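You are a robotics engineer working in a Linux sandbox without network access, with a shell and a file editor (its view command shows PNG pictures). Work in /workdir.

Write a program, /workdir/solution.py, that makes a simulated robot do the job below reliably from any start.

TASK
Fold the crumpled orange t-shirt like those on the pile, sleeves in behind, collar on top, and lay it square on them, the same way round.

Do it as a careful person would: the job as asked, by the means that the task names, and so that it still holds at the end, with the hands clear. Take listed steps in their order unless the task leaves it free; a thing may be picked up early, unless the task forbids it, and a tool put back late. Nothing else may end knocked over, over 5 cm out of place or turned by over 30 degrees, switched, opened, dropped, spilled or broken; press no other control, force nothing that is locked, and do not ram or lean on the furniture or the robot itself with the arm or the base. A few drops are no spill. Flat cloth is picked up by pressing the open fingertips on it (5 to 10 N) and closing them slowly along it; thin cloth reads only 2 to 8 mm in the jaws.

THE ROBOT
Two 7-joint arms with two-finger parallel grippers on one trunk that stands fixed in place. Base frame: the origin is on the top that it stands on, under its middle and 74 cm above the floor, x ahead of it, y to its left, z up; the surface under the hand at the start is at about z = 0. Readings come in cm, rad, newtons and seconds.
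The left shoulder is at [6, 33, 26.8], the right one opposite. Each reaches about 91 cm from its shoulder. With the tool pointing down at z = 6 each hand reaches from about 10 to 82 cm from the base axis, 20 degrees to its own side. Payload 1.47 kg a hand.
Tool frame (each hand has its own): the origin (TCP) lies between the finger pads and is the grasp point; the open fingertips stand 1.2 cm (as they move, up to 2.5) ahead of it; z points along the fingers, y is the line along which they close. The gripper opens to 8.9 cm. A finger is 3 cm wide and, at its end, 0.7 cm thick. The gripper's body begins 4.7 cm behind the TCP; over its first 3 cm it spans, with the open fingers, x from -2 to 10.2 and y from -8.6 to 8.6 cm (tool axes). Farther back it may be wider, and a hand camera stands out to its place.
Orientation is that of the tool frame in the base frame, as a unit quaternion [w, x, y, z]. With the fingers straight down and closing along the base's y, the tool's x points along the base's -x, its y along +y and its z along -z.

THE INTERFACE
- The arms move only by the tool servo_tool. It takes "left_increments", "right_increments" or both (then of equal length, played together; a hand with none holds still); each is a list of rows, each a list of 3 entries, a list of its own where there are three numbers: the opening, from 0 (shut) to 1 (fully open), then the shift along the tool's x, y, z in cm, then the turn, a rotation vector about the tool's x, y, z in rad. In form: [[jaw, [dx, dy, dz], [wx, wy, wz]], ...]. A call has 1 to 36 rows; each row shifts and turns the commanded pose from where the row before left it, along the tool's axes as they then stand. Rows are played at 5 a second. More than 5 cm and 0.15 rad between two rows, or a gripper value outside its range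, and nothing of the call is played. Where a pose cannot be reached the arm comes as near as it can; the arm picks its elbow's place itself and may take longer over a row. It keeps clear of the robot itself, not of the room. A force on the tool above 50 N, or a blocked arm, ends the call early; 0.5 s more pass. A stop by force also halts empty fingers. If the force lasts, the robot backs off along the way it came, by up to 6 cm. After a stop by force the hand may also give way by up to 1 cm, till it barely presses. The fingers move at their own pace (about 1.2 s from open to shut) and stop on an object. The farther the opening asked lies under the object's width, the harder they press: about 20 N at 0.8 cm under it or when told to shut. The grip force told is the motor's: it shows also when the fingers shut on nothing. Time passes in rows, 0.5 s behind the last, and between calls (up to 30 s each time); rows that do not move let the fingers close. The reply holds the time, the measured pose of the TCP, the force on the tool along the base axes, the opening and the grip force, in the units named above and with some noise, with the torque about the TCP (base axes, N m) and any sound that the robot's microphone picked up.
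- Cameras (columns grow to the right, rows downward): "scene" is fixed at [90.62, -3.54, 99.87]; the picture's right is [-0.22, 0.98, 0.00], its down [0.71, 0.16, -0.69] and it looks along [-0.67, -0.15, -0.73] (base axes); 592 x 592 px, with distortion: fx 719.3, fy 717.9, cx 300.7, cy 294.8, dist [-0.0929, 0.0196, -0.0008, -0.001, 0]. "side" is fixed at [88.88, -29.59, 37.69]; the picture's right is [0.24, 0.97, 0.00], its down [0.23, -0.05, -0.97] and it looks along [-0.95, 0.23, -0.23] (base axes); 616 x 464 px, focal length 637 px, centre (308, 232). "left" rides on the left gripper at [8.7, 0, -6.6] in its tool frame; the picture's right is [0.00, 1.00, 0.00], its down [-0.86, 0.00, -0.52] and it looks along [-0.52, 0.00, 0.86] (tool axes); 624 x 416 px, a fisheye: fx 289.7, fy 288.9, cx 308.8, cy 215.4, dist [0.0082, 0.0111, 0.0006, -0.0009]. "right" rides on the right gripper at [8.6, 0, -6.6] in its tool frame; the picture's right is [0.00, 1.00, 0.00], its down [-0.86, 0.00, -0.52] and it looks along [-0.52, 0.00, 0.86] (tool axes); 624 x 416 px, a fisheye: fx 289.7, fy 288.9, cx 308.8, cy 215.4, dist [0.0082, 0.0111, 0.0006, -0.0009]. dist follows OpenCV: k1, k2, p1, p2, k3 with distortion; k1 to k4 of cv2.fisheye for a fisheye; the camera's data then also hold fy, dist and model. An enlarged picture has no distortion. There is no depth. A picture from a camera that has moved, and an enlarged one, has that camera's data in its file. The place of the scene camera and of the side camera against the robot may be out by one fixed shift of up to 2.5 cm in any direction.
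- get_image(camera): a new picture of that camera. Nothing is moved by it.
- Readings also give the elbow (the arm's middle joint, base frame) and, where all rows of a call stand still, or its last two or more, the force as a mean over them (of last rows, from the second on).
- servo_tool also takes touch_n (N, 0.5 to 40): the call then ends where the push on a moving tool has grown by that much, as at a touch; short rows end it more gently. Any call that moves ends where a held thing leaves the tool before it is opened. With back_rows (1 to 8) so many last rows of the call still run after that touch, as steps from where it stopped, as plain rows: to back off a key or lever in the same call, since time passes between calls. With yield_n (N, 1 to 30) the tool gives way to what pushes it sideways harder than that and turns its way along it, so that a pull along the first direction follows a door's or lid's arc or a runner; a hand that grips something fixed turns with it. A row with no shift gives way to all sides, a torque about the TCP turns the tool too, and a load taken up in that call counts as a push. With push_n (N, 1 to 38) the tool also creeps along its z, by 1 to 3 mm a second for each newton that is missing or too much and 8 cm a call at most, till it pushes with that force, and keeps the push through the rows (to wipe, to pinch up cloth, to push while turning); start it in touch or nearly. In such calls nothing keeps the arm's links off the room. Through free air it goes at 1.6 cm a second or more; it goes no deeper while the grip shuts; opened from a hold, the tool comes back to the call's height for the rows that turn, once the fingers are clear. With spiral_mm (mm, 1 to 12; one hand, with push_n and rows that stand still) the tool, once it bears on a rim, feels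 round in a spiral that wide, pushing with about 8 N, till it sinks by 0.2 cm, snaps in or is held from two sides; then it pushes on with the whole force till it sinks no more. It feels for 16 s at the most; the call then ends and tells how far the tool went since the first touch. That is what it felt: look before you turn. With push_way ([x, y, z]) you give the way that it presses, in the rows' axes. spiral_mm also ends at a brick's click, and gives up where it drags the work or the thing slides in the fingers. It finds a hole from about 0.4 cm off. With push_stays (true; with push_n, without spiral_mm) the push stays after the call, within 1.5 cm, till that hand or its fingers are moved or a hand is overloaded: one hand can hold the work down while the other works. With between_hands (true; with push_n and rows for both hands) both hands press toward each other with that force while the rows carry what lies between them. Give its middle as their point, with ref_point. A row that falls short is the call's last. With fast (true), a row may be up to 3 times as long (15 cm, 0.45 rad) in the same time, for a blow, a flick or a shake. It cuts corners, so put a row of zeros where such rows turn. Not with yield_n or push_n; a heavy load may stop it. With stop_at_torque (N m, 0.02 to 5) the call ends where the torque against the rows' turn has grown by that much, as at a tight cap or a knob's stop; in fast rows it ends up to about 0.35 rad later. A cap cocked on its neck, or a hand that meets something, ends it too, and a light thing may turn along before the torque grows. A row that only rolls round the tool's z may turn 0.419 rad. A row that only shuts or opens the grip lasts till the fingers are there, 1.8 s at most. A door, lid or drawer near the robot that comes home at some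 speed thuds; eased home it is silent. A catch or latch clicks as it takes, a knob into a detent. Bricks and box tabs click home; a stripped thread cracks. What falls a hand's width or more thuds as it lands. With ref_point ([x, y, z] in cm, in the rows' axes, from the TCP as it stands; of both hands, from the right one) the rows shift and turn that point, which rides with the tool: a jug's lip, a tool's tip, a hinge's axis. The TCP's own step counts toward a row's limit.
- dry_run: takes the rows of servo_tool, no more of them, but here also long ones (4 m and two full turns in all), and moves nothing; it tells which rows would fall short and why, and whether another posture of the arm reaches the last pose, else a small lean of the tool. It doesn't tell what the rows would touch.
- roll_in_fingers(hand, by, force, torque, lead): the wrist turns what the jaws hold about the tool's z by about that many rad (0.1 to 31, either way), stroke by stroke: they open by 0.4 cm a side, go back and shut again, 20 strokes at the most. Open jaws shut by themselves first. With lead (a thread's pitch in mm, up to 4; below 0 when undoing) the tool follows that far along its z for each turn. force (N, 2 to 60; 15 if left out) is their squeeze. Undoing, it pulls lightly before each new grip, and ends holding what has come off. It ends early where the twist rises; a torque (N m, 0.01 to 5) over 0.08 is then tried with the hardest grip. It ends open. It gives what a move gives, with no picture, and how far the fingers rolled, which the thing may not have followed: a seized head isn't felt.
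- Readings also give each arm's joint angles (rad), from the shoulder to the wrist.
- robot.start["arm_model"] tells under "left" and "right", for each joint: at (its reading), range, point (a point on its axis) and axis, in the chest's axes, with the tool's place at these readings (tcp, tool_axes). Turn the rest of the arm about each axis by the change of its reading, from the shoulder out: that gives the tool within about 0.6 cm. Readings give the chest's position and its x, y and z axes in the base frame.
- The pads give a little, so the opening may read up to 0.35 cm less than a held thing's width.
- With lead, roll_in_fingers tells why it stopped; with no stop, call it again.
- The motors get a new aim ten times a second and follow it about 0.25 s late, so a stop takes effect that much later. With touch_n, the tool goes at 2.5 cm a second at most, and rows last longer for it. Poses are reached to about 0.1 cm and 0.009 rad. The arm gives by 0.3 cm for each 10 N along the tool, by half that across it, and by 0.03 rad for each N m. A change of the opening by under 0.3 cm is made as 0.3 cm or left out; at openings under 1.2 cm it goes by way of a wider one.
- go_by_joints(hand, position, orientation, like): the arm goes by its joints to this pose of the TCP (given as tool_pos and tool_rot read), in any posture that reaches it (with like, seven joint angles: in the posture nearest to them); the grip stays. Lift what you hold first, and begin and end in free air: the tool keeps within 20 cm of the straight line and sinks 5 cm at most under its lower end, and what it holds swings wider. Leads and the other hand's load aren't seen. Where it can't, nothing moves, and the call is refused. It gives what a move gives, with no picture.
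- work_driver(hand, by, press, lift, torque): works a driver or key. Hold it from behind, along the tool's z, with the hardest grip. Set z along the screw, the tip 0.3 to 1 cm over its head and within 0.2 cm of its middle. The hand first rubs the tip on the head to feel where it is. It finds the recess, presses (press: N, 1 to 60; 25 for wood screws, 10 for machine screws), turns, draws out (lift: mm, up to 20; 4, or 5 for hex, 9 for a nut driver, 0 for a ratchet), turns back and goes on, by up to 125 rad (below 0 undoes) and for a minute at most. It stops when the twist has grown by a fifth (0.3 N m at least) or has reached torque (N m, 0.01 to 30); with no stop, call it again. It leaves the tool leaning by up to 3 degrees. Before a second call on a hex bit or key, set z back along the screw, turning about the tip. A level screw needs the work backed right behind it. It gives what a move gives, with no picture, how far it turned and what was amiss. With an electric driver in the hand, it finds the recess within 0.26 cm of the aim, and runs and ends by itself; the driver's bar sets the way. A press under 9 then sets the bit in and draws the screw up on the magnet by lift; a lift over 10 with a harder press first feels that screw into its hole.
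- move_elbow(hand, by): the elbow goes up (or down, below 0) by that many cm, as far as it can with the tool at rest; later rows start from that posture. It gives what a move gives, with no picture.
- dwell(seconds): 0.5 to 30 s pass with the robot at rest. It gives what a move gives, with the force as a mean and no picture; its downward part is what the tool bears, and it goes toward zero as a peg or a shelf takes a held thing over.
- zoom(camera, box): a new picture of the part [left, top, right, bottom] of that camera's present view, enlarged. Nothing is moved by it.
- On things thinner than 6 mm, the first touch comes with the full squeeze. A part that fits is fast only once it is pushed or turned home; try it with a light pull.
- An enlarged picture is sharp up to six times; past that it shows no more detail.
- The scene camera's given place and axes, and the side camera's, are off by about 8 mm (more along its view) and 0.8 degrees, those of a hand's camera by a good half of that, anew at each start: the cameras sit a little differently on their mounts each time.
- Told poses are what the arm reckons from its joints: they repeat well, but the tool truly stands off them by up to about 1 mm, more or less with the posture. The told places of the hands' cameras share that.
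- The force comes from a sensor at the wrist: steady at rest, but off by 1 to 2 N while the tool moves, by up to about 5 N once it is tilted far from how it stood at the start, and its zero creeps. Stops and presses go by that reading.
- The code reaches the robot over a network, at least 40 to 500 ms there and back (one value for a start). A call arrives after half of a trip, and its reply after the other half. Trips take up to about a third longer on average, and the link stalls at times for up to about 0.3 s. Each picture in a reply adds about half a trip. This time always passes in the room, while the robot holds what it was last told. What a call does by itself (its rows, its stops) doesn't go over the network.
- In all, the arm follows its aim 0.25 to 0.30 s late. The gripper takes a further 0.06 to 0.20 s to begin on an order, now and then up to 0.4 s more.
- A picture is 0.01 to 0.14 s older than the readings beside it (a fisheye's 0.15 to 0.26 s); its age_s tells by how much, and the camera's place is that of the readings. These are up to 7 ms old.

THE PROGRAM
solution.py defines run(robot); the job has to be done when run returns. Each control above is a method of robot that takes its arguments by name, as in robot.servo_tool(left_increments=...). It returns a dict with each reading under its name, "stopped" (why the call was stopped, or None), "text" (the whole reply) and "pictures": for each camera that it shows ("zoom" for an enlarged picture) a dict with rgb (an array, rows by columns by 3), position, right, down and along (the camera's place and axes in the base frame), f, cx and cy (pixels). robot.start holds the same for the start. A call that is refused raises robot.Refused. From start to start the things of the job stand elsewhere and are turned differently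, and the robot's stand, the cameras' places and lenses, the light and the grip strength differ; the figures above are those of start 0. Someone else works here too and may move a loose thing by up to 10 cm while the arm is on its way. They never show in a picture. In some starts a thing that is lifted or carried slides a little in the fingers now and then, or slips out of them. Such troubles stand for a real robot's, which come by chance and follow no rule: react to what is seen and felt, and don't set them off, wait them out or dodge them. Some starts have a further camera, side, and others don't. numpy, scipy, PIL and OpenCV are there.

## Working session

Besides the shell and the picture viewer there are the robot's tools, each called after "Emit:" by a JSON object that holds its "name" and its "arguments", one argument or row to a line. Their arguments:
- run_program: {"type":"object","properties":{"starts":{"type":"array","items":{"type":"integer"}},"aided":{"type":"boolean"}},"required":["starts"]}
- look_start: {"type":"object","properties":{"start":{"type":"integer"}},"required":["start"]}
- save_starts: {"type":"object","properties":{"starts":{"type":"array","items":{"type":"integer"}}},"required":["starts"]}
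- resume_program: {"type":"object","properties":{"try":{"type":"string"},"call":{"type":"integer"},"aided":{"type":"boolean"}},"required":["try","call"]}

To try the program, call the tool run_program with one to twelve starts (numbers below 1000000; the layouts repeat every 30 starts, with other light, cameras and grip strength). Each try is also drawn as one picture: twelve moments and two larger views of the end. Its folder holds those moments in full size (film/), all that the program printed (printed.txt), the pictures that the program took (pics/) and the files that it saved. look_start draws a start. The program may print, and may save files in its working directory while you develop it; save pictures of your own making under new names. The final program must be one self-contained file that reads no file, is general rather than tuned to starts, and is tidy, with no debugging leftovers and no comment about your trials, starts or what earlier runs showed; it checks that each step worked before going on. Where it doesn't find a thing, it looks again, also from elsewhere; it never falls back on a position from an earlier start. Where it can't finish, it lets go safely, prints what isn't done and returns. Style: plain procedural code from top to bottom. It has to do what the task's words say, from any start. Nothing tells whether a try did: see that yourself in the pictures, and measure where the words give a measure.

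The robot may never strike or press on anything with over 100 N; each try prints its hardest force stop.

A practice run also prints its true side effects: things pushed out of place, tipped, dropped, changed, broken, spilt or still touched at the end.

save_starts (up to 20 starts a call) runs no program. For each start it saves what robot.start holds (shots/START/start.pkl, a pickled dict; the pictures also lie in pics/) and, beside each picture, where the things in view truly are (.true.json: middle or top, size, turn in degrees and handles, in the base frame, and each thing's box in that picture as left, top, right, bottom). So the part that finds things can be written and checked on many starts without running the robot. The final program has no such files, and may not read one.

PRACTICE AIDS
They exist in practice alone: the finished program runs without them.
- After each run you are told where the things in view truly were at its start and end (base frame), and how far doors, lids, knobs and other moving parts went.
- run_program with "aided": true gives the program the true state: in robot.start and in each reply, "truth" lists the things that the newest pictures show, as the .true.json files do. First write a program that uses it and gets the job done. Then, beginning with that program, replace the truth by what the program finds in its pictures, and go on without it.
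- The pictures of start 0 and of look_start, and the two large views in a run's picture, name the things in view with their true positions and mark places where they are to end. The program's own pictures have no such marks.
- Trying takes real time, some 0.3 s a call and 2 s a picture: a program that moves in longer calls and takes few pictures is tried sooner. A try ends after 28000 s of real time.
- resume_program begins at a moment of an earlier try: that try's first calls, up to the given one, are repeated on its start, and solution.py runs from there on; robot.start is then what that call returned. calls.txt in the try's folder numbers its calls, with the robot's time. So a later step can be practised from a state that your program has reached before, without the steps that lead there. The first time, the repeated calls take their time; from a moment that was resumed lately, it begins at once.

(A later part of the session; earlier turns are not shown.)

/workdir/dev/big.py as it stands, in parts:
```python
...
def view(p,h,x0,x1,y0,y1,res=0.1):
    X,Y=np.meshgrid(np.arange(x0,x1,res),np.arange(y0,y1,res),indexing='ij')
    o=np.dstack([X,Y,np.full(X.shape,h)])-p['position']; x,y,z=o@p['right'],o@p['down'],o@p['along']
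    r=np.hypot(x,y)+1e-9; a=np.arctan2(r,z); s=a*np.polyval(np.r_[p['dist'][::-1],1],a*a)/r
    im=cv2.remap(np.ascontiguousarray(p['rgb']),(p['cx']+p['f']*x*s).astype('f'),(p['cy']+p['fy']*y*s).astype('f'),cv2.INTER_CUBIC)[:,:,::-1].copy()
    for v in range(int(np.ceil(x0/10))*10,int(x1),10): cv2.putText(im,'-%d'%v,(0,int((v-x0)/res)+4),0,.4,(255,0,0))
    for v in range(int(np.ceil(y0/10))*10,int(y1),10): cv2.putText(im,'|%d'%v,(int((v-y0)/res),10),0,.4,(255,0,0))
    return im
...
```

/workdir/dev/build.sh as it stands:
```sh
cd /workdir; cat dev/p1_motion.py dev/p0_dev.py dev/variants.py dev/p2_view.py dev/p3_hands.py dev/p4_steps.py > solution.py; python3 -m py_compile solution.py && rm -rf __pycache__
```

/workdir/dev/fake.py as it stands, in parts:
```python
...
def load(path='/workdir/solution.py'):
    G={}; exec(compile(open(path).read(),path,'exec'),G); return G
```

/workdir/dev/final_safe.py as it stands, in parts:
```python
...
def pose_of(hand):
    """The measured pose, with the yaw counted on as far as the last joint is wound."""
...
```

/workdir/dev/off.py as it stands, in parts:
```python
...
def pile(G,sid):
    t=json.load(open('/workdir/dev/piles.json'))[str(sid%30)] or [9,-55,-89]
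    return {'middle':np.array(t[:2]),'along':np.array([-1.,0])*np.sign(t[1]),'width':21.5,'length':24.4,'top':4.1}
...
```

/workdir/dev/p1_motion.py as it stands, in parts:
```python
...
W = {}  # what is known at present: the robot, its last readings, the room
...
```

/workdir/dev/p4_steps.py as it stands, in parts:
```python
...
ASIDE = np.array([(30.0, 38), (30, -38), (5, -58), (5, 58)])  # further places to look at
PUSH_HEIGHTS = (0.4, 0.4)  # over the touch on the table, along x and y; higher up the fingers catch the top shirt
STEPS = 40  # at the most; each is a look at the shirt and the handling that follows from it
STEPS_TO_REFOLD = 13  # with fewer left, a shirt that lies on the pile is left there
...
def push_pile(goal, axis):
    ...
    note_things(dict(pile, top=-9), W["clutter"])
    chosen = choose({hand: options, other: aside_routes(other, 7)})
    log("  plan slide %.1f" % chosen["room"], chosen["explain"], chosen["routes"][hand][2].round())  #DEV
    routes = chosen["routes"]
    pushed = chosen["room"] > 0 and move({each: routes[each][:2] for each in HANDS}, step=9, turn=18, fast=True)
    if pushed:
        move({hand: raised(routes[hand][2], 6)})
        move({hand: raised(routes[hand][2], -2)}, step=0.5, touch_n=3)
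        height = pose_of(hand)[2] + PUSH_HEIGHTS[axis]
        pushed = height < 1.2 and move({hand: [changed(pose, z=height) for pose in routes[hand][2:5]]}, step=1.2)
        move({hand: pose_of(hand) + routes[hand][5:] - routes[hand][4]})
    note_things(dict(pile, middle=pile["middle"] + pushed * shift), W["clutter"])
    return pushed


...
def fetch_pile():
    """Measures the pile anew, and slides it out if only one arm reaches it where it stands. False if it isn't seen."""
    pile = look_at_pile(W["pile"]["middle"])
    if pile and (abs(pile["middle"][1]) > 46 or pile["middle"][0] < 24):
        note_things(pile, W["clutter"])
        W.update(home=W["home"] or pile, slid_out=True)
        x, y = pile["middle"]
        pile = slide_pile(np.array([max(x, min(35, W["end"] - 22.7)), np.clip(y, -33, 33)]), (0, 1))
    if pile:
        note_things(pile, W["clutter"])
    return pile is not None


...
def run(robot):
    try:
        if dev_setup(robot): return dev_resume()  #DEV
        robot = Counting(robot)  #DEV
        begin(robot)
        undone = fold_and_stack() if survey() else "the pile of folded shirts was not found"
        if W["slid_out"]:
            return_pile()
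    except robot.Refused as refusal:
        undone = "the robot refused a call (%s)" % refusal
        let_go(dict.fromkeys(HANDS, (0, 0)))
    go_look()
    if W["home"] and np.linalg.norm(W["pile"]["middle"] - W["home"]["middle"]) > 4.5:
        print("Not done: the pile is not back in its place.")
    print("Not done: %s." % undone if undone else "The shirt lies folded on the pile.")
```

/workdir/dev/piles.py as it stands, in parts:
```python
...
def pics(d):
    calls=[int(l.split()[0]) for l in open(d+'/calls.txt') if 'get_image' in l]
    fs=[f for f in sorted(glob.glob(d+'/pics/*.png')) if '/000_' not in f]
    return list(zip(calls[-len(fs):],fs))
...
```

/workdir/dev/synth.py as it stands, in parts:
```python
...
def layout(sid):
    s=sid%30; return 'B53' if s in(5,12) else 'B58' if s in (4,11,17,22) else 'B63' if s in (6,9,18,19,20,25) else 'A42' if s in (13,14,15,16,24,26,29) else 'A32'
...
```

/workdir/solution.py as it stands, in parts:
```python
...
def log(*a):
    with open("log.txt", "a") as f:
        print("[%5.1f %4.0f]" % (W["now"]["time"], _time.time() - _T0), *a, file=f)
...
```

Emit:
{"name": "run_program", "arguments": {
  "starts": [4,5,6,9,11,12,17,18],
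  "aided": true
}}

```text
start 4: the program ran to its end; ended at 119 s after 65 calls; force stops 0; side effects: none; picture: runs/047_start4/film.png
truly, at the start (base frame, cm): orange t-shirt middle [13.3, -12.3, 2.6], its own corners (two of the hem, then the upper outer ends) [[7.3, -12.1, 0.6], [11.7, -9.0, 0.2], [12.8, -15.8, 0.1], [19.2, 1.0, 0.7]], the middle of its top edge [18.5, -10.5, 0.2], 20% lying open; folded orange t-shirt middle [9.3, -52.1, 3.1], turned -89.0 degrees
truly, at the end (base frame, cm): orange t-shirt middle [13.3, -12.3, 2.6], its own corners (two of the hem, then the upper outer ends) [[7.3, -12.1, 0.6], [11.7, -9.0, 0.2], [12.8, -15.8, 0.1], [19.2, 1.0, 0.7]], the middle of its top edge [18.5, -10.5, 0.2], 20% lying open; folded orange t-shirt middle [9.0, -53.9, 3.1], turned -91.0 degrees; folded orange t-shirt middle [9.4, -54.3, 1.0], turned -91.0 degrees

start 5: the program ran to its end; ended at 113 s after 64 calls; force stops 0; side effects: none; picture: runs/047_start5/film.png
truly, at the start (base frame, cm): orange t-shirt middle [15.2, -11.1, 2.6], its own corners (two of the hem, then the upper outer ends) [[9.2, -11.9, 0.6], [13.0, -8.1, 0.2], [15.3, -14.6, 0.1], [18.7, 3.1, 0.7]], the middle of its top edge [20.0, -8.4, 0.2], 21% lying open
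truly, at the end (base frame, cm): orange t-shirt middle [15.2, -11.1, 2.6], its own corners (two of the hem, then the upper outer ends) [[9.2, -11.9, 0.6], [13.0, -8.1, 0.2], [15.3, -14.6, 0.1], [18.7, 3.1, 0.7]], the middle of its top edge [20.0, -8.4, 0.2], 21% lying open; folded orange t-shirt middle [3.8, -57.3, 3.1], turned -89.0 degrees; folded orange t-shirt middle [4.5, -57.5, 1.0], turned -89.0 degrees

start 6: the program ran to its end; ended at 139 s after 63 calls; force stops 0; side effects: none; picture: runs/047_start6/film.png
truly, at the start (base frame, cm): orange t-shirt middle [23.0, -13.0, 2.6], its own corners (two of the hem, then the upper outer ends) [[17.8, -15.9, 0.6], [19.9, -11.0, 0.2], [24.3, -16.3, 0.1], [21.5, 1.5, 0.7]], the middle of its top edge [26.7, -8.8, 0.2], 20% lying open; folded orange t-shirt middle [14.3, -57.1, 3.1], turned -89.0 degrees; folded orange t-shirt middle [14.0, -56.7, 1.0], turned -91.0 degrees
truly, at the end (base frame, cm): orange t-shirt middle [23.0, -13.0, 2.6], its own corners (two of the hem, then the upper outer ends) [[17.8, -15.9, 0.6], [19.9, -11.0, 0.2], [24.3, -16.3, 0.1], [21.5, 1.5, 0.7]], the middle of its top edge [26.7, -8.8, 0.2], 20% lying open; folded orange t-shirt middle [13.9, -56.9, 3.1], turned -92.0 degrees; folded orange t-shirt middle [13.9, -57.5, 1.0], turned -92.0 degrees

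start 9: the program ran to its end; ended at 121 s after 63 calls; force stops 0; side effects: none; picture: runs/047_start9/film.png
truly, at the start (base frame, cm): orange t-shirt middle [25.0, -15.3, 2.6], its own corners (two of the hem, then the upper outer ends) [[19.7, -18.3, 0.6], [21.8, -13.3, 0.2], [26.3, -18.6, 0.1], [23.1, -0.9, 0.7]], the middle of its top edge [28.5, -11.1, 0.2], 21% lying open; folded orange t-shirt middle [14.2, -57.1, 3.1], turned -89.0 degrees; folded orange t-shirt middle [13.9, -56.7, 1.0], turned -91.0 degrees
truly, at the end (base frame, cm): orange t-shirt middle [25.0, -15.4, 2.6], its own corners (two of the hem, then the upper outer ends) [[19.7, -18.3, 0.6], [21.8, -13.3, 0.2], [26.3, -18.6, 0.1], [23.1, -0.9, 0.7]], the middle of its top edge [28.5, -11.1, 0.2], 21% lying open; folded orange t-shirt middle [14.2, -55.5, 3.1], turned -92.0 degrees; folded orange t-shirt middle [14.2, -56.0, 1.0], turned -92.0 degrees

start 11: the program ran to its end; ended at 125 s after 63 calls; force stops 0; side effects: none; picture: runs/047_start11/film.png
truly, at the start (base frame, cm): orange t-shirt middle [20.0, -7.3, 2.6], its own corners (two of the hem, then the upper outer ends) [[14.5, -9.7, 0.6], [17.1, -5.0, 0.2], [21.0, -10.6, 0.1], [19.7, 7.3, 0.7]], the middle of its top edge [23.9, -3.4, 0.2], 20% lying open; folded orange t-shirt middle [9.3, -52.1, 3.1], turned -89.0 degrees; folded orange t-shirt middle [9.0, -51.7, 1.0], turned -91.0 degrees
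truly, at the end (base frame, cm): orange t-shirt middle [20.0, -7.3, 2.6], its own corners (two of the hem, then the upper outer ends) [[14.5, -9.7, 0.6], [17.1, -5.0, 0.2], [21.0, -10.6, 0.1], [19.7, 7.3, 0.7]], the middle of its top edge [23.9, -3.4, 0.2], 20% lying open; folded orange t-shirt middle [8.6, -54.6, 3.1], turned -86.0 degrees; folded orange t-shirt middle [9.3, -54.6, 1.0], turned -87.0 degrees

start 12: the program ran to its end; ended at 129 s after 65 calls; force stops 0; side effects: none; picture: runs/047_start12/film.png
truly, at the start (base frame, cm): orange t-shirt middle [16.4, -13.2, 2.6], its own corners (two of the hem, then the upper outer ends) [[11.2, -16.2, 0.6], [13.2, -11.3, 0.2], [17.8, -16.4, 0.1], [14.3, 1.2, 0.7]], the middle of its top edge [19.8, -8.9, 0.2], 20% lying open
truly, at the end (base frame, cm): orange t-shirt middle [16.4, -13.2, 2.6], its own corners (two of the hem, then the upper outer ends) [[11.2, -16.2, 0.6], [13.2, -11.3, 0.2], [17.8, -16.4, 0.1], [14.3, 1.2, 0.7]], the middle of its top edge [19.8, -8.9, 0.2], 20% lying open; folded orange t-shirt middle [4.1, -57.0, 3.1], turned -90.0 degrees; folded orange t-shirt middle [4.6, -57.3, 1.0], turned -91.0 degrees

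start 17: the program ran to its end; ended at 113 s after 65 calls; force stops 0; side effects: none; picture: runs/047_start17/film.png
truly, at the start (base frame, cm): orange t-shirt middle [20.9, -12.8, 2.6], its own corners (two of the hem, then the upper outer ends) [[15.0, -13.9, 0.6], [18.6, -9.9, 0.2], [21.1, -16.3, 0.1], [23.8, 1.5, 0.7]], the middle of its top edge [25.6, -9.9, 0.2], 20% lying open; folded orange t-shirt middle [9.2, -52.1, 3.1], turned -89.0 degrees; folded orange t-shirt middle [8.9, -51.7, 1.0], turned -91.0 degrees
truly, at the end (base frame, cm): orange t-shirt middle [20.9, -12.8, 2.6], its own corners (two of the hem, then the upper outer ends) [[15.0, -13.9, 0.6], [18.6, -9.9, 0.2], [21.1, -16.3, 0.1], [23.8, 1.5, 0.7]], the middle of its top edge [25.6, -9.9, 0.2], 20% lying open; folded orange t-shirt middle [8.6, -54.1, 3.1], turned -89.0 degrees; folded orange t-shirt middle [9.1, -54.1, 1.0], turned -90.0 degrees

start 18: the program ran to its end; ended at 136 s after 65 calls; force stops 0; side effects: none; picture: runs/047_start18/film.png
truly, at the start (base frame, cm): orange t-shirt middle [23.7, -17.7, 2.6], its own corners (two of the hem, then the upper outer ends) [[17.7, -17.5, 0.6], [22.1, -14.4, 0.2], [23.2, -21.2, 0.1], [29.7, -4.4, 0.7]], the middle of its top edge [28.9, -15.9, 0.2], 20% lying open; folded orange t-shirt middle [14.3, -57.1, 3.1], turned -89.0 degrees; folded orange t-shirt middle [14.0, -56.7, 1.0], turned -91.0 degrees
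truly, at the end (base frame, cm): orange t-shirt middle [24.1, -18.8, 2.3], its own corners (two of the hem, then the upper outer ends) [[18.0, -17.6, 0.6], [22.2, -14.8, 0.2], [23.3, -21.7, 0.1], [30.3, -5.3, 1.0]], the middle of its top edge [30.7, -18.1, 0.2], 22% lying open; folded orange t-shirt middle [14.2, -56.4, 3.1], turned -89.0 degrees; folded orange t-shirt middle [14.8, -51.8, 1.0], turned -84.0 degrees
```

```bash
cd /workdir; cp solution.py dev/push_test.py; cp dev/final_safe.py solution.py; cat > dev/pushlog.py <<'E'
import glob,re,sys,numpy as np
for d in sorted(glob.glob('/workdir/runs/%s_*'%sys.argv[1])):
    L=open(d+'/log.txt').read().split('\n'); print(d[-11:],[l[-30:] for l in L if 'HEIGHTS' in l])
    for i,l in enumerate(L):
        if 'plan slide' in l:
            R=[x for x in L[i+2:i+9] if re.match(r'\[.*\]     r \[',x)]
            g=[re.search(r'r (\[[^\]]*\]) g([\d.]+) F(\[[^\]]*\])',x).groups() for x in R[:4]]
            g=[(eval(a),b,eval(c)) for a,b,c in g]; T=[x for x in L[i:] if 'TRUE' in x][:1]
            T=eval(T[0].split('TRUE')[1]) if T else []
            if len(g)>2: print('   yaw %4.0f'%g[1][0][3],'touch',g[1][0][2],'lean',g[1][0][4:],'end',g[2][0][:3],g[2][1],g[2][2],[(t[1][:2],t[2]) for t in T], 'shear',np.round(np.subtract(T[0][1],T[1][1])[:2],1) if len(T)>1 else '')
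E
python3 dev/pushlog.py 047
```

```text
047_start11 ['  7.1    8] HEIGHTS (0.4, 0.4)']
   yaw  182 touch -0.4 lean [-11.5, -0.2] end [22.1, -53.9, -0.1] 8.05 [-0.2, 0.1, -0.2] [([35.4, -52.1], -90.0), ([35.5, -51.8], -92.0)] shear [-0.1 -0.3]
   yaw   91 touch -0.4 lean [0.3, -11.7] end [34.8, -50.0, 0.0] 8.05 [0.5, -2.6, 4.0] [([34.2, -38.4], -84.0), ([34.6, -38.1], -86.0)] shear [-0.4 -0.3]
   yaw  271 touch -0.4 lean [-0.2, 11.6] end [34.5, -42.2, -0.1] 8.00 [0.1, 0.3, -0.1] [([34.0, -53.3], -91.0), ([34.0, -53.8], -93.0)] shear [0.  0.5]
   yaw    1 touch -0.8 lean [-0.1, 0.1] end [22.2, -56.0, -0.5] 8.00 [0.6, -0.5, 0.3] [([8.6, -54.6], -86.0), ([9.3, -54.6], -87.0)] shear [-0.7  0. ]
047_start12 ['  7.1    7] HEIGHTS (0.4, 0.6)']
   yaw  180 touch -0.5 lean [-11.9, -0.0] end [17.5, -59.0, -0.1] 7.87 [-0.3, -0.1, 1.0] [([30.9, -57.7], -89.0), ([30.9, -57.5], -92.0)] shear [ 0.  -0.2]
   yaw  270 touch -0.5 lean [0.0, -11.8] end [30.3, -50.3, 0.2] 8.24 [-0.3, -4.1, 8.7] [([30.8, -38.8], -86.0), ([31.0, -39.2], -88.0)] shear [-0.2  0.4]
   yaw  270 touch -0.6 lean [-0.2, 11.8] end [30.8, -45.1, 0.0] 7.95 [0.0, 0.0, -0.1] [([30.1, -56.4], -93.0), ([30.1, -57.0], -95.0)] shear [0.  0.6]
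   yaw    0 touch -0.8 lean [-3.6, -0.1] end [18.1, -58.4, -0.7] 8.00 [0.3, -0.2, 0.8] [([4.1, -57.0], -90.0), ([4.6, -57.3], -91.0)] shear [-0.5  0.3]
047_start17 ['  6.5    7] HEIGHTS (0.5, 0.7)']
   yaw  181 touch -0.5 lean [-12.3, -0.3] end [22.1, -52.5, -0.2] 8.08 [-0.8, 0.3, 1.2] [([35.2, -51.1], -87.0), ([35.5, -50.6], -89.0)] shear [-0.3 -0.5]
   yaw   91 touch -0.5 lean [0.4, -12.0] end [35.6, -50.2, 0.3] 8.16 [-0.2, -3.3, 8.3] [([34.9, -38.5], -83.0), ([35.3, -38.6], -83.0)] shear [-0.4  0.1]
   yaw  271 touch -0.6 lean [-0.4, 11.8] end [34.7, -41.1, 0.3] 8.08 [0.8, 2.2, 3.6] [([34.1, -52.3], -94.0), ([34.2, -52.8], -94.0)] shear [-0.1  0.5]
   yaw    2 touch -0.7 lean [-3.0, -0.0] end [22.5, -53.5, -0.5] 7.97 [0.5, -0.1, 0.2] [([8.6, -54.1], -89.0), ([9.1, -54.1], -90.0)] shear [-0.5  0. ]
047_start18 ['  7.6    8] HEIGHTS (0.5, 0.7)']
   yaw  180 touch -0.6 lean [-9.3, 0.0] end [21.7, -58.3, 0.1] 7.88 [-0.1, 0.0, 0.2] [([35.1, -57.3], -89.0), ([35.1, -57.1], -92.0)] shear [ 0.  -0.2]
   yaw   90 touch -0.5 lean [0.1, -11.9] end [35.4, -50.3, 0.6] 7.92 [0.9, -4.2, 8.4] [([34.1, -38.4], -81.0), ([34.4, -39.1], -82.0)] shear [-0.3  0.7]
   yaw  270 touch 0.2 lean [0.1, 11.6] end [34.8, -44.5, 1.0] 8.15 [0.3, 2.4, 5.3] [([33.3, -55.1], -94.0), ([33.8, -50.9], -90.0)] shear [-0.5 -4.2]
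   yaw  180 touch -0.6 lean [9.5, -0.0] end [27.5, -54.8, -0.3] 7.99 [0.7, 0.3, 0.1] [([14.2, -56.4], -89.0), ([14.8, -51.8], -84.0)] shear [-0.6 -4.6]
/047_start4 ['  5.2    6] HEIGHTS (0.4, 0.6)']
   yaw  180 touch -0.5 lean [-12.7, 0.0] end [21.7, -52.6, -0.0] 7.88 [-0.5, -0.2, 0.8] [([34.9, -51.8], -89.0), ([35.0, -51.6], -91.0)] shear [-0.1 -0.2]
   yaw   90 touch -0.5 lean [-0.0, -12.0] end [35.6, -50.1, 0.2] 8.16 [0.0, -2.4, 6.0] [([34.5, -38.4], -83.0), ([34.8, -38.5], -84.0)] shear [-0.3  0.1]
   yaw  270 touch -0.5 lean [-0.1, 12.2] end [34.4, -41.7, 0.1] 7.88 [-0.2, 0.7, 0.5] [([33.5, -52.8], -95.0), ([33.4, -53.6], -94.0)] shear [0.1 0.8]
   yaw    0 touch -0.9 lean [0.0, -0.1] end [22.6, -53.8, -0.6] 8.00 [0.4, -0.3, 0.5] [([9.0, -53.9], -91.0), ([9.4, -54.3], -91.0)] shear [-0.4  0.4]
/047_start5 ['  6.7    7] HEIGHTS (0.4, 0.6)']
   yaw  182 touch -0.5 lean [-11.8, -0.2] end [17.9, -58.4, -0.2] 7.87 [-0.5, -0.4, 0.2] [([31.2, -56.4], -88.0), ([31.3, -56.1], -91.0)] shear [-0.1 -0.3]
   yaw   92 touch -0.5 lean [0.3, -11.9] end [31.4, -50.3, 0.4] 8.26 [0.0, -3.9, 7.2] [([30.1, -38.3], -81.0), ([30.4, -38.7], -82.0)] shear [-0.3  0.4]
   yaw  272 touch -0.5 lean [-0.3, 12.0] end [30.3, -44.5, 0.0] 7.87 [0.0, 0.2, 0.2] [([29.4, -55.5], -94.0), ([29.3, -56.2], -93.0)] shear [0.1 0.7]
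   yaw    1 touch -0.8 lean [-1.6, -0.0] end [17.6, -57.9, -0.3] 8.00 [0.6, 0.2, 0.1] [([3.8, -57.3], -89.0), ([4.5, -57.5], -89.0)] shear [-0.7  0.2]
/047_start6 ['  7.0    8] HEIGHTS (0.4, 0.6)']
   yaw  180 touch -0.6 lean [-9.5, 0.2] end [21.7, -58.5, -0.2] 7.87 [-0.1, -0.4, -0.1] [([35.1, -57.3], -88.0), ([35.2, -57.0], -91.0)] shear [-0.1 -0.3]
   yaw   90 touch -0.6 lean [0.0, -11.9] end [35.0, -50.0, 0.1] 8.12 [-1.2, -1.9, 4.9] [([34.8, -38.0], -84.0), ([35.2, -38.2], -85.0)] shear [-0.4  0.2]
   yaw  270 touch -0.5 lean [-0.4, 11.9] end [35.1, -45.0, 0.1] 7.87 [-0.1, 0.4, 0.2] [([33.9, -56.1], -94.0), ([33.9, -56.8], -94.0)] shear [0.  0.7]
   yaw    0 touch -0.6 lean [12.1, 0.1] end [26.9, -57.4, -0.2] 8.01 [0.4, -0.4, 0.0] [([13.9, -56.9], -92.0), ([13.9, -57.5], -92.0)] shear [0.  0.6]
/047_start9 ['  5.6    6] HEIGHTS (0.4, 0.4)']
   yaw  180 touch -0.6 lean [-9.5, 0.0] end [21.6, -57.8, -0.2] 7.92 [-0.7, 0.1, 0.6] [([34.9, -56.7], -88.0), ([35.0, -56.4], -90.0)] shear [-0.1 -0.3]
   yaw   90 touch -0.5 lean [0.0, -12.0] end [35.6, -50.0, 0.0] 8.21 [0.2, -2.6, 6.0] [([34.3, -38.1], -81.0), ([34.4, -38.3], -82.0)] shear [-0.1  0.2]
   yaw  270 touch -0.5 lean [0.1, 12.1] end [34.6, -44.0, -0.1] 7.96 [-0.3, 1.0, -0.1] [([32.9, -55.0], -95.0), ([32.7, -55.8], -95.0)] shear [0.2 0.8]
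   yaw  180 touch -0.5 lean [11.9, -0.1] end [27.2, -55.8, -0.1] 8.04 [0.3, 0.1, 0.8] [([14.2, -55.5], -92.0), ([14.2, -56.0], -92.0)] shear [0.  0.5]
```

```bash
cd /workdir; export OMP_NUM_THREADS=1 OPENBLAS_NUM_THREADS=1; cat > dev/fin.py <<'E'
import sys,glob,cv2,numpy as np,os
sys.path.insert(0,'/workdir/dev'); from big import view; from cam import load; from piles import pics,num; import synth,fake
G=fake.load(); W=G['W']; ims=[]
for d in sorted(glob.glob('/workdir/runs/045_*'),key=num):
    if num(d) in (65,66): continue
    P=pics(d); home=np.array(synth.LAY[synth.layout(num(d))][3])
    a=G['measure_pile']([load(f) for k,f in P[2:4]],home); b=G['measure_pile']([load(f) for k,f in P[-2:]],home)
    ax=np.array([a['along'],G['normal'](a['along'])])
    print(num(d),'pile %.1fx%.1f'%(a['width'],a['length']),'end %.1fx%.1f'%(b['width'],b['length']),'shift',(ax@(b['middle']-a['middle'])).round(1),'box turn %.0f'%((G['bearing'](b['along'])-G['bearing'](a['along'])+180)%360-180),'print turn %.0f'%((G['bearing'](b['rough']['along'])-G['bearing'](a['rough']['along'])+180)%360-180),'juts %.1f fill %.2f top %.1f'%(b['juts'],b['fill'],b['top']))
    if num(d) in (64,69,61):
        ims.append(cv2.resize(view(load(P[-1][1]),5,home[0]-17,home[0]+17,home[1]-17,home[1]+17,0.06),(560,560)))
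for s,k,end,board in ((62,133,50.8,False),(65,187,53.7,True),(65,362,53.7,True),(65,460,53.7,True),(66,126,63.6,True),(66,493,63.6,True),(64,169,58.3,True),(61,121,50.8,False),(61,237,50.8,False),(62,249,50.8,False)):
    P=[f for c,f in pics('/workdir/runs/045_start%d'%s) if c in (k,k+1)]
    W.update(end=end,board=board,pile={'middle':np.array(synth.LAY[synth.layout(s)][3]),'along':np.array([1.,0]),'width':21.3,'length':23.6})
    c=G['find_cloth']([G['top_view'](load(f),0.5) for f in P]); box=G['box_of'](c['mask'],np.array([-1. if board else 1,0]))
    print(s,k,'%.1f x %.1f fill %.2f out %.1f'%(box['width'],box['length'],box['fill'],G['sticks_out'](c['mask'],box)),G['is_packet'](c,box))
cv2.imwrite('/workdir/dev/a.png',np.hstack(ims))
E
python3 dev/fin.py
```

```text
60 pile 20.5x23.0 end 20.0x23.2 shift [0.6 0.8] box turn 0 print turn 5 juts 0.5 fill 0.92 top 7.5
61 pile 20.8x23.5 end 21.0x23.8 shift [-1.1 -0.1] box turn 0 print turn -2 juts 1.2 fill 0.89 top 8.5
62 pile 20.9x23.3 end 22.0x23.8 shift [ 0.6 -0.4] box turn -1 print turn 2 juts 1.0 fill 0.89 top 7.1
63 pile 20.8x23.2 end 21.4x23.3 shift [ 0.2 -0.1] box turn 1 print turn 4 juts 0.9 fill 0.90 top 7.4
64 pile 20.8x23.2 end 21.3x23.7 shift [-0.4  0.3] box turn 6 print turn 7 juts 1.3 fill 0.89 top 7.2
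67 pile 20.8x23.2 end 21.0x24.5 shift [ 1.1 -0.1] box turn 0 print turn -2 juts 0.5 fill 0.91 top 6.8
69 pile 20.9x23.3 end 21.1x24.3 shift [-0.3  0.2] box turn -4 print turn 0 juts 0.8 fill 0.90 top 7.7
73 pile 21.0x23.5 end 20.4x24.6 shift [0.6 0.2] box turn 1 print turn 2 juts 0.4 fill 0.91 top 7.8
74 pile 20.5x23.0 end 20.8x23.0 shift [ 0.6 -0.5] box turn 1 print turn 0 juts 1.0 fill 0.89 top 7.5
75 pile 20.8x23.0 end 19.8x23.3 shift [-0.   0.2] box turn 1 print turn -2 juts 0.6 fill 0.91 top 7.8
62 133 23.2 x 22.8 fill 0.91 out 0.5 False
65 187 21.3 x 22.8 fill 0.90 out 0.5 True
65 362 21.8 x 21.5 fill 0.85 out 0.8 False
65 460 20.6 x 22.4 fill 0.85 out 0.5 False
66 126 21.8 x 23.2 fill 0.86 out 0.5 True
66 493 23.0 x 24.7 fill 0.89 out 0.5 False
64 169 20.0 x 22.0 fill 0.89 out 0.3 True
61 121 20.6 x 23.6 fill 0.89 out 0.5 True
61 237 21.8 x 21.8 fill 0.90 out 0.7 True
62 249 20.8 x 24.7 fill 0.89 out 0.8 True
```

View /workdir/dev/a.png

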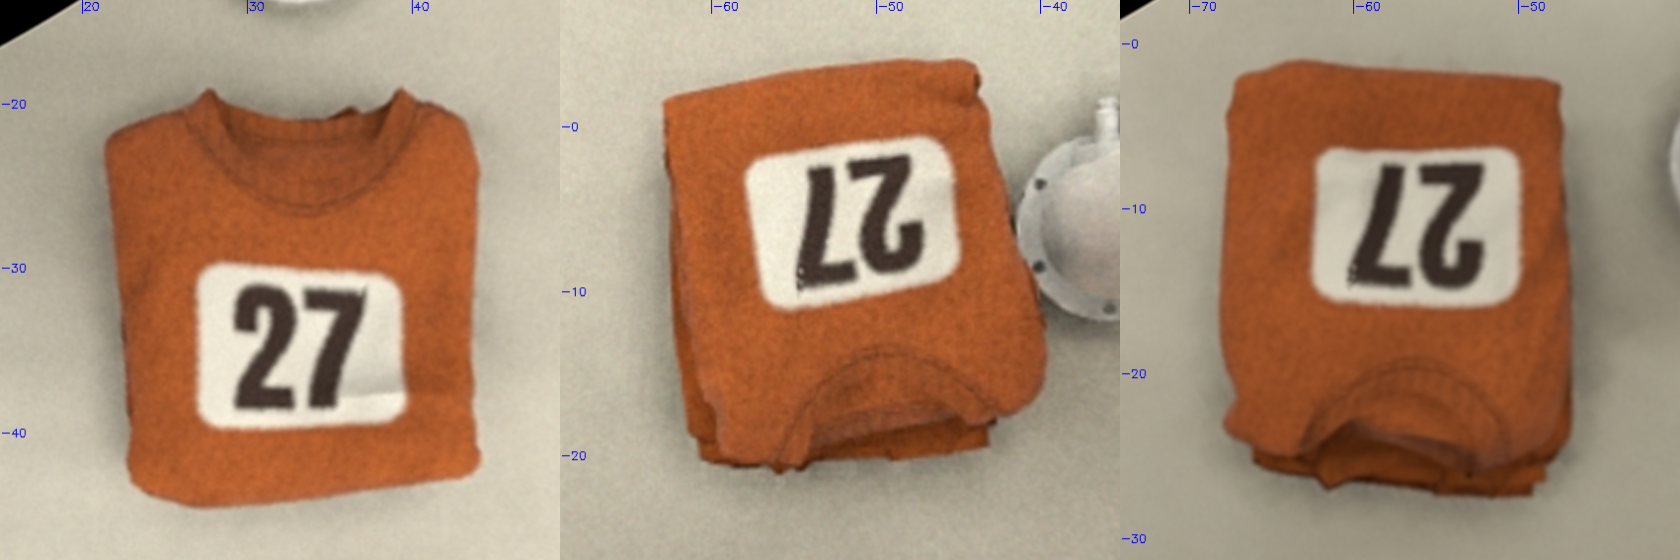

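View /workdir/runs/045_start64/film.png

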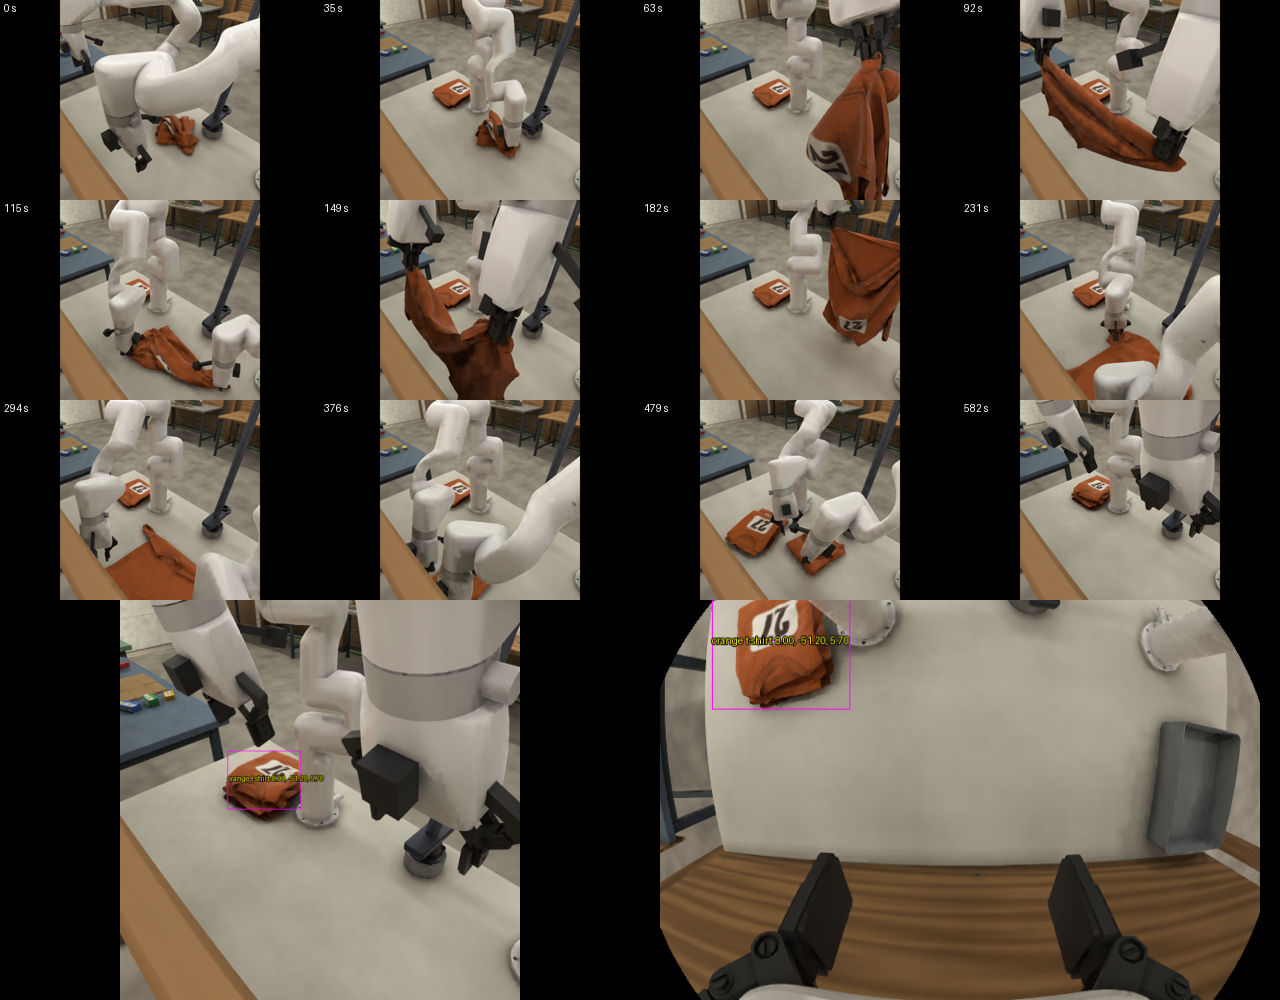

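```bash
cd /workdir; export OMP_NUM_THREADS=1 OPENBLAS_NUM_THREADS=1; python3 - <<'E'
p=open('dev/p4_steps.py').read()
def rep(a,b):
    global p
    assert p.count(a)==1,a; p=p.replace(a,b)
rep('''        height = pose_of(hand)[2] + PUSH_HEIGHTS[axis]
        pushed = height < 1.2 and''','''        table = pose_of(hand)[2]
        height = np.clip(-0.1, table + 0.15, table + 0.4)  # low, so that the fingers stay clear of the top shirt
        pushed = table < 0.8 and''')
rep('PUSH_HEIGHTS = (0.4, 0.4)  # over the touch on the table, along x and y; higher up the fingers catch the top shirt\nSTEPS = 40','STEPS = 70')
rep('''    if W["home"] and np.linalg.norm(W["pile"]["middle"] - W["home"]["middle"]) > 4.5:
        print("Not done: the pile is not back in its place.")
    print("Not done: %s." % undone if undone else "The shirt lies folded on the pile.")''',
'''    print("Not done: %s." % undone if undone else "The shirt lies folded on the pile.")
    if W["home"] and (np.linalg.norm(W["pile"]["middle"] - W["home"]["middle"]) > 4.5
                      or W["pile"]["along"] @ W["home"]["along"] < 0.9):
        print("Not done: the pile is not back as it stood.")''')
open('dev/p4_steps.py','w').write(p)
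E
python3 dev/final.py; cp solution.py dev/final_safe.py; diff dev/final_045.py solution.py
sh dev/build.sh; sed -i 's/np.clip(y, -33, 33)/np.clip(y, -38, 38)/' solution.py; sed -n '/^_look_at_pile/,$p' dev/push_test.py | grep -v HEIGHTS >> solution.py; tail -14 solution.py; python3 -m py_compile solution.py; rm -rf __pycache__
```

```text
833c833
< STEPS = 40  # at the most; each is a look at the shirt and the handling that follows from it
---
> STEPS = 70  # at the most; each is a look at the shirt and the handling that follows from it
1302,1303c1302,1304
<         height = pose_of(hand)[2] + 0.8
<         pushed = height < 1.6 and move({hand: [changed(pose, z=height) for pose in routes[hand][2:5]]}, step=1.2)
---
>         table = pose_of(hand)[2]
>         height = np.clip(-0.1, table + 0.15, table + 0.4)  # low, so that the fingers stay clear of the top shirt
>         pushed = table < 0.8 and move({hand: [changed(pose, z=height) for pose in routes[hand][2:5]]}, step=1.2)
1455,1456d1455
<     if W["home"] and np.linalg.norm(W["pile"]["middle"] - W["home"]["middle"]) > 4.5:
<         print("Not done: the pile is not back in its place.")
1457a1457,1459
>     if W["home"] and (np.linalg.norm(W["pile"]["middle"] - W["home"]["middle"]) > 4.5
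>                       or W["pile"]["along"] @ W["home"]["along"] < 0.9):
>         print("Not done: the pile is not back as it stood.")
                      or W["pile"]["along"] @ W["home"]["along"] < 0.9):
        print("Not done: the pile is not back as it stood.")
_look_at_pile = look_at_pile
def look_at_pile(near):
    p = _look_at_pile(near)
    log("TRUE", [(t["name"][:6], t.get("centre") or t.get("middle"), t.get("turn") or t.get("yaw") or t) for t in W.get("truth") or [] if t["name"].startswith("folded")])
    return p
def run(robot):
    dev_setup(robot)
    begin(Counting(robot))
    if survey():
        fetch_pile()
        go_look()
        return_pile()
```

Emit:
{"name": "run_program", "arguments": {
  "starts": [5,12,17,18,19,20,22,25],
  "aided": true
}}

```text
start 5: the program ran to its end; ended at 115 s after 63 calls; force stops 0; side effects: none; picture: runs/048_start5/film.png
truly, at the start (base frame, cm): orange t-shirt middle [15.2, -11.1, 2.6], its own corners (two of the hem, then the upper outer ends) [[9.2, -11.9, 0.6], [13.0, -8.1, 0.2], [15.3, -14.6, 0.1], [18.7, 3.1, 0.7]], the middle of its top edge [20.0, -8.4, 0.2], 21% lying open
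truly, at the end (base frame, cm): orange t-shirt middle [15.2, -11.1, 2.6], its own corners (two of the hem, then the upper outer ends) [[9.2, -11.9, 0.6], [13.0, -8.1, 0.2], [15.3, -14.6, 0.1], [18.7, 3.1, 0.7]], the middle of its top edge [20.0, -8.4, 0.2], 21% lying open; folded orange t-shirt middle [3.8, -56.9, 3.1], turned -89.0 degrees; folded orange t-shirt middle [4.3, -57.2, 1.0], turned -89.0 degrees

start 12: the program ran to its end; ended at 127 s after 63 calls; force stops 0; side effects: none; picture: runs/048_start12/film.png
truly, at the start (base frame, cm): orange t-shirt middle [16.4, -13.2, 2.6], its own corners (two of the hem, then the upper outer ends) [[11.2, -16.2, 0.6], [13.2, -11.3, 0.2], [17.8, -16.4, 0.1], [14.3, 1.2, 0.7]], the middle of its top edge [19.8, -8.9, 0.2], 20% lying open
truly, at the end (base frame, cm): orange t-shirt middle [16.4, -13.2, 2.6], its own corners (two of the hem, then the upper outer ends) [[11.2, -16.2, 0.6], [13.2, -11.3, 0.2], [17.8, -16.4, 0.1], [14.3, 1.2, 0.7]], the middle of its top edge [19.8, -8.9, 0.2], 20% lying open; folded orange t-shirt middle [4.4, -57.1, 3.1], turned -90.0 degrees; folded orange t-shirt middle [4.7, -57.4, 1.0], turned -91.0 degrees

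start 17: the program ran to its end; ended at 115 s after 65 calls; force stops 0; side effects: none; picture: runs/048_start17/film.png
truly, at the start (base frame, cm): orange t-shirt middle [20.9, -12.8, 2.6], its own corners (two of the hem, then the upper outer ends) [[15.0, -13.9, 0.6], [18.6, -9.9, 0.2], [21.1, -16.3, 0.1], [23.8, 1.5, 0.7]], the middle of its top edge [25.6, -9.9, 0.2], 20% lying open; folded orange t-shirt middle [9.2, -52.1, 3.1], turned -89.0 degrees; folded orange t-shirt middle [8.9, -51.7, 1.0], turned -91.0 degrees
truly, at the end (base frame, cm): orange t-shirt middle [20.9, -12.8, 2.6], its own corners (two of the hem, then the upper outer ends) [[15.0, -13.9, 0.6], [18.6, -9.9, 0.2], [21.1, -16.3, 0.1], [23.8, 1.5, 0.7]], the middle of its top edge [25.6, -9.9, 0.2], 20% lying open; folded orange t-shirt middle [8.4, -53.9, 3.1], turned -90.0 degrees; folded orange t-shirt middle [8.9, -54.2, 1.0], turned -90.0 degrees

start 18: the program ran to its end; ended at 138 s after 63 calls; force stops 0; side effects: none; picture: runs/048_start18/film.png
truly, at the start (base frame, cm): orange t-shirt middle [23.7, -17.7, 2.6], its own corners (two of the hem, then the upper outer ends) [[17.7, -17.5, 0.6], [22.1, -14.4, 0.2], [23.2, -21.2, 0.1], [29.7, -4.4, 0.7]], the middle of its top edge [28.9, -15.9, 0.2], 20% lying open; folded orange t-shirt middle [14.3, -57.1, 3.1], turned -89.0 degrees; folded orange t-shirt middle [14.0, -56.7, 1.0], turned -91.0 degrees
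truly, at the end (base frame, cm): orange t-shirt middle [26.3, -24.2, 2.3], its own corners (two of the hem, then the upper outer ends) [[20.8, -21.0, 0.6], [25.7, -19.9, 0.1], [24.8, -26.5, 0.1], [36.1, -13.1, 0.5]], the middle of its top edge [32.8, -25.1, 0.2], 22% lying open; folded orange t-shirt middle [14.0, -56.4, 3.1], turned -88.0 degrees; folded orange t-shirt middle [14.5, -54.8, 1.0], turned -85.0 degrees

start 19: the program ran to its end; ended at 112 s after 64 calls; force stops 0; side effects: none; picture: runs/048_start19/film.png
truly, at the start (base frame, cm): orange t-shirt middle [14.7, -5.6, 2.6], its own corners (two of the hem, then the upper outer ends) [[9.3, -8.1, 0.6], [11.7, -3.3, 0.2], [15.8, -8.9, 0.1], [14.0, 9.0, 0.7]], the middle of its top edge [18.6, -1.6, 0.2], 20% lying open; folded orange t-shirt middle [14.3, -52.1, 3.1], turned -89.0 degrees; folded orange t-shirt middle [14.0, -51.7, 1.0], turned -91.0 degrees
truly, at the end (base frame, cm): orange t-shirt middle [14.7, -5.6, 2.6], its own corners (two of the hem, then the upper outer ends) [[9.3, -8.1, 0.6], [11.7, -3.3, 0.2], [15.8, -8.9, 0.1], [14.0, 9.0, 0.7]], the middle of its top edge [18.6, -1.6, 0.2], 20% lying open; folded orange t-shirt middle [15.1, -54.0, 3.1], turned -89.0 degrees; folded orange t-shirt middle [15.1, -54.5, 1.0], turned -90.0 degrees

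start 20: the program ran to its end; ended at 114 s after 63 calls; force stops 0; side effects: rs pile was pushed out of place; rs shirt is still touched; picture: runs/048_start20/film.png
truly, at the start (base frame, cm): orange t-shirt middle [24.1, -18.0, 2.6], its own corners (two of the hem, then the upper outer ends) [[18.5, -20.1, 0.6], [21.4, -15.5, 0.2], [24.9, -21.4, 0.1], [24.7, -3.4, 0.7]], the middle of its top edge [28.3, -14.4, 0.2], 20% lying open; folded orange t-shirt middle [14.2, -57.1, 3.1], turned -89.0 degrees; folded orange t-shirt middle [13.9, -56.7, 1.0], turned -91.0 degrees
truly, at the end (base frame, cm): orange t-shirt middle [13.7, -39.5, 3.0], its own corners (two of the hem, then the upper outer ends) [[14.0, -36.8, 0.7], [16.2, -37.8, 1.0], [10.6, -41.3, 0.2], [26.6, -37.4, 0.4]], the middle of its top edge [16.5, -41.0, 0.8], 13% lying open; folded orange t-shirt middle [18.7, -54.2, 3.1], turned -52.0 degrees; folded orange t-shirt middle [18.0, -52.8, 1.0], turned -58.0 degrees

start 22: the program ran to its end; ended at 127 s after 65 calls; force stops 0; side effects: none; picture: runs/048_start22/film.png
truly, at the start (base frame, cm): orange t-shirt middle [21.3, -9.4, 2.6], its own corners (two of the hem, then the upper outer ends) [[15.5, -10.9, 0.6], [18.7, -6.6, 0.2], [21.8, -12.8, 0.1], [23.1, 5.1, 0.7]], the middle of its top edge [25.7, -6.1, 0.2], 20% lying open; folded orange t-shirt middle [9.3, -52.1, 3.1], turned -89.0 degrees; folded orange t-shirt middle [9.0, -51.7, 1.0], turned -91.0 degrees
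truly, at the end (base frame, cm): orange t-shirt middle [21.3, -9.4, 2.6], its own corners (two of the hem, then the upper outer ends) [[15.5, -10.9, 0.6], [18.7, -6.6, 0.2], [21.8, -12.8, 0.1], [23.1, 5.1, 0.7]], the middle of its top edge [25.7, -6.1, 0.2], 20% lying open; folded orange t-shirt middle [9.4, -54.3, 3.1], turned -89.0 degrees; folded orange t-shirt middle [10.0, -54.6, 1.0], turned -90.0 degrees

start 25: the program ran to its end; ended at 115 s after 63 calls; force stops 0; side effects: none; picture: runs/048_start25/film.png
truly, at the start (base frame, cm): orange t-shirt middle [23.9, -14.0, 2.6], its own corners (two of the hem, then the upper outer ends) [[18.9, -17.3, 0.6], [20.6, -12.2, 0.2], [25.5, -17.1, 0.1], [21.0, 0.3, 0.7]], the middle of its top edge [27.1, -9.5, 0.2], 20% lying open; folded orange t-shirt middle [14.3, -57.1, 3.1], turned -89.0 degrees; folded orange t-shirt middle [14.0, -56.7, 1.0], turned -91.0 degrees
truly, at the end (base frame, cm): orange t-shirt middle [23.9, -14.0, 2.6], its own corners (two of the hem, then the upper outer ends) [[18.9, -17.3, 0.6], [20.6, -12.2, 0.2], [25.5, -17.1, 0.1], [21.0, 0.3, 0.7]], the middle of its top edge [27.1, -9.5, 0.2], 20% lying open; folded orange t-shirt middle [14.7, -57.1, 3.1], turned -90.0 degrees; folded orange t-shirt middle [14.8, -57.5, 1.0], turned -90.0 degrees
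```

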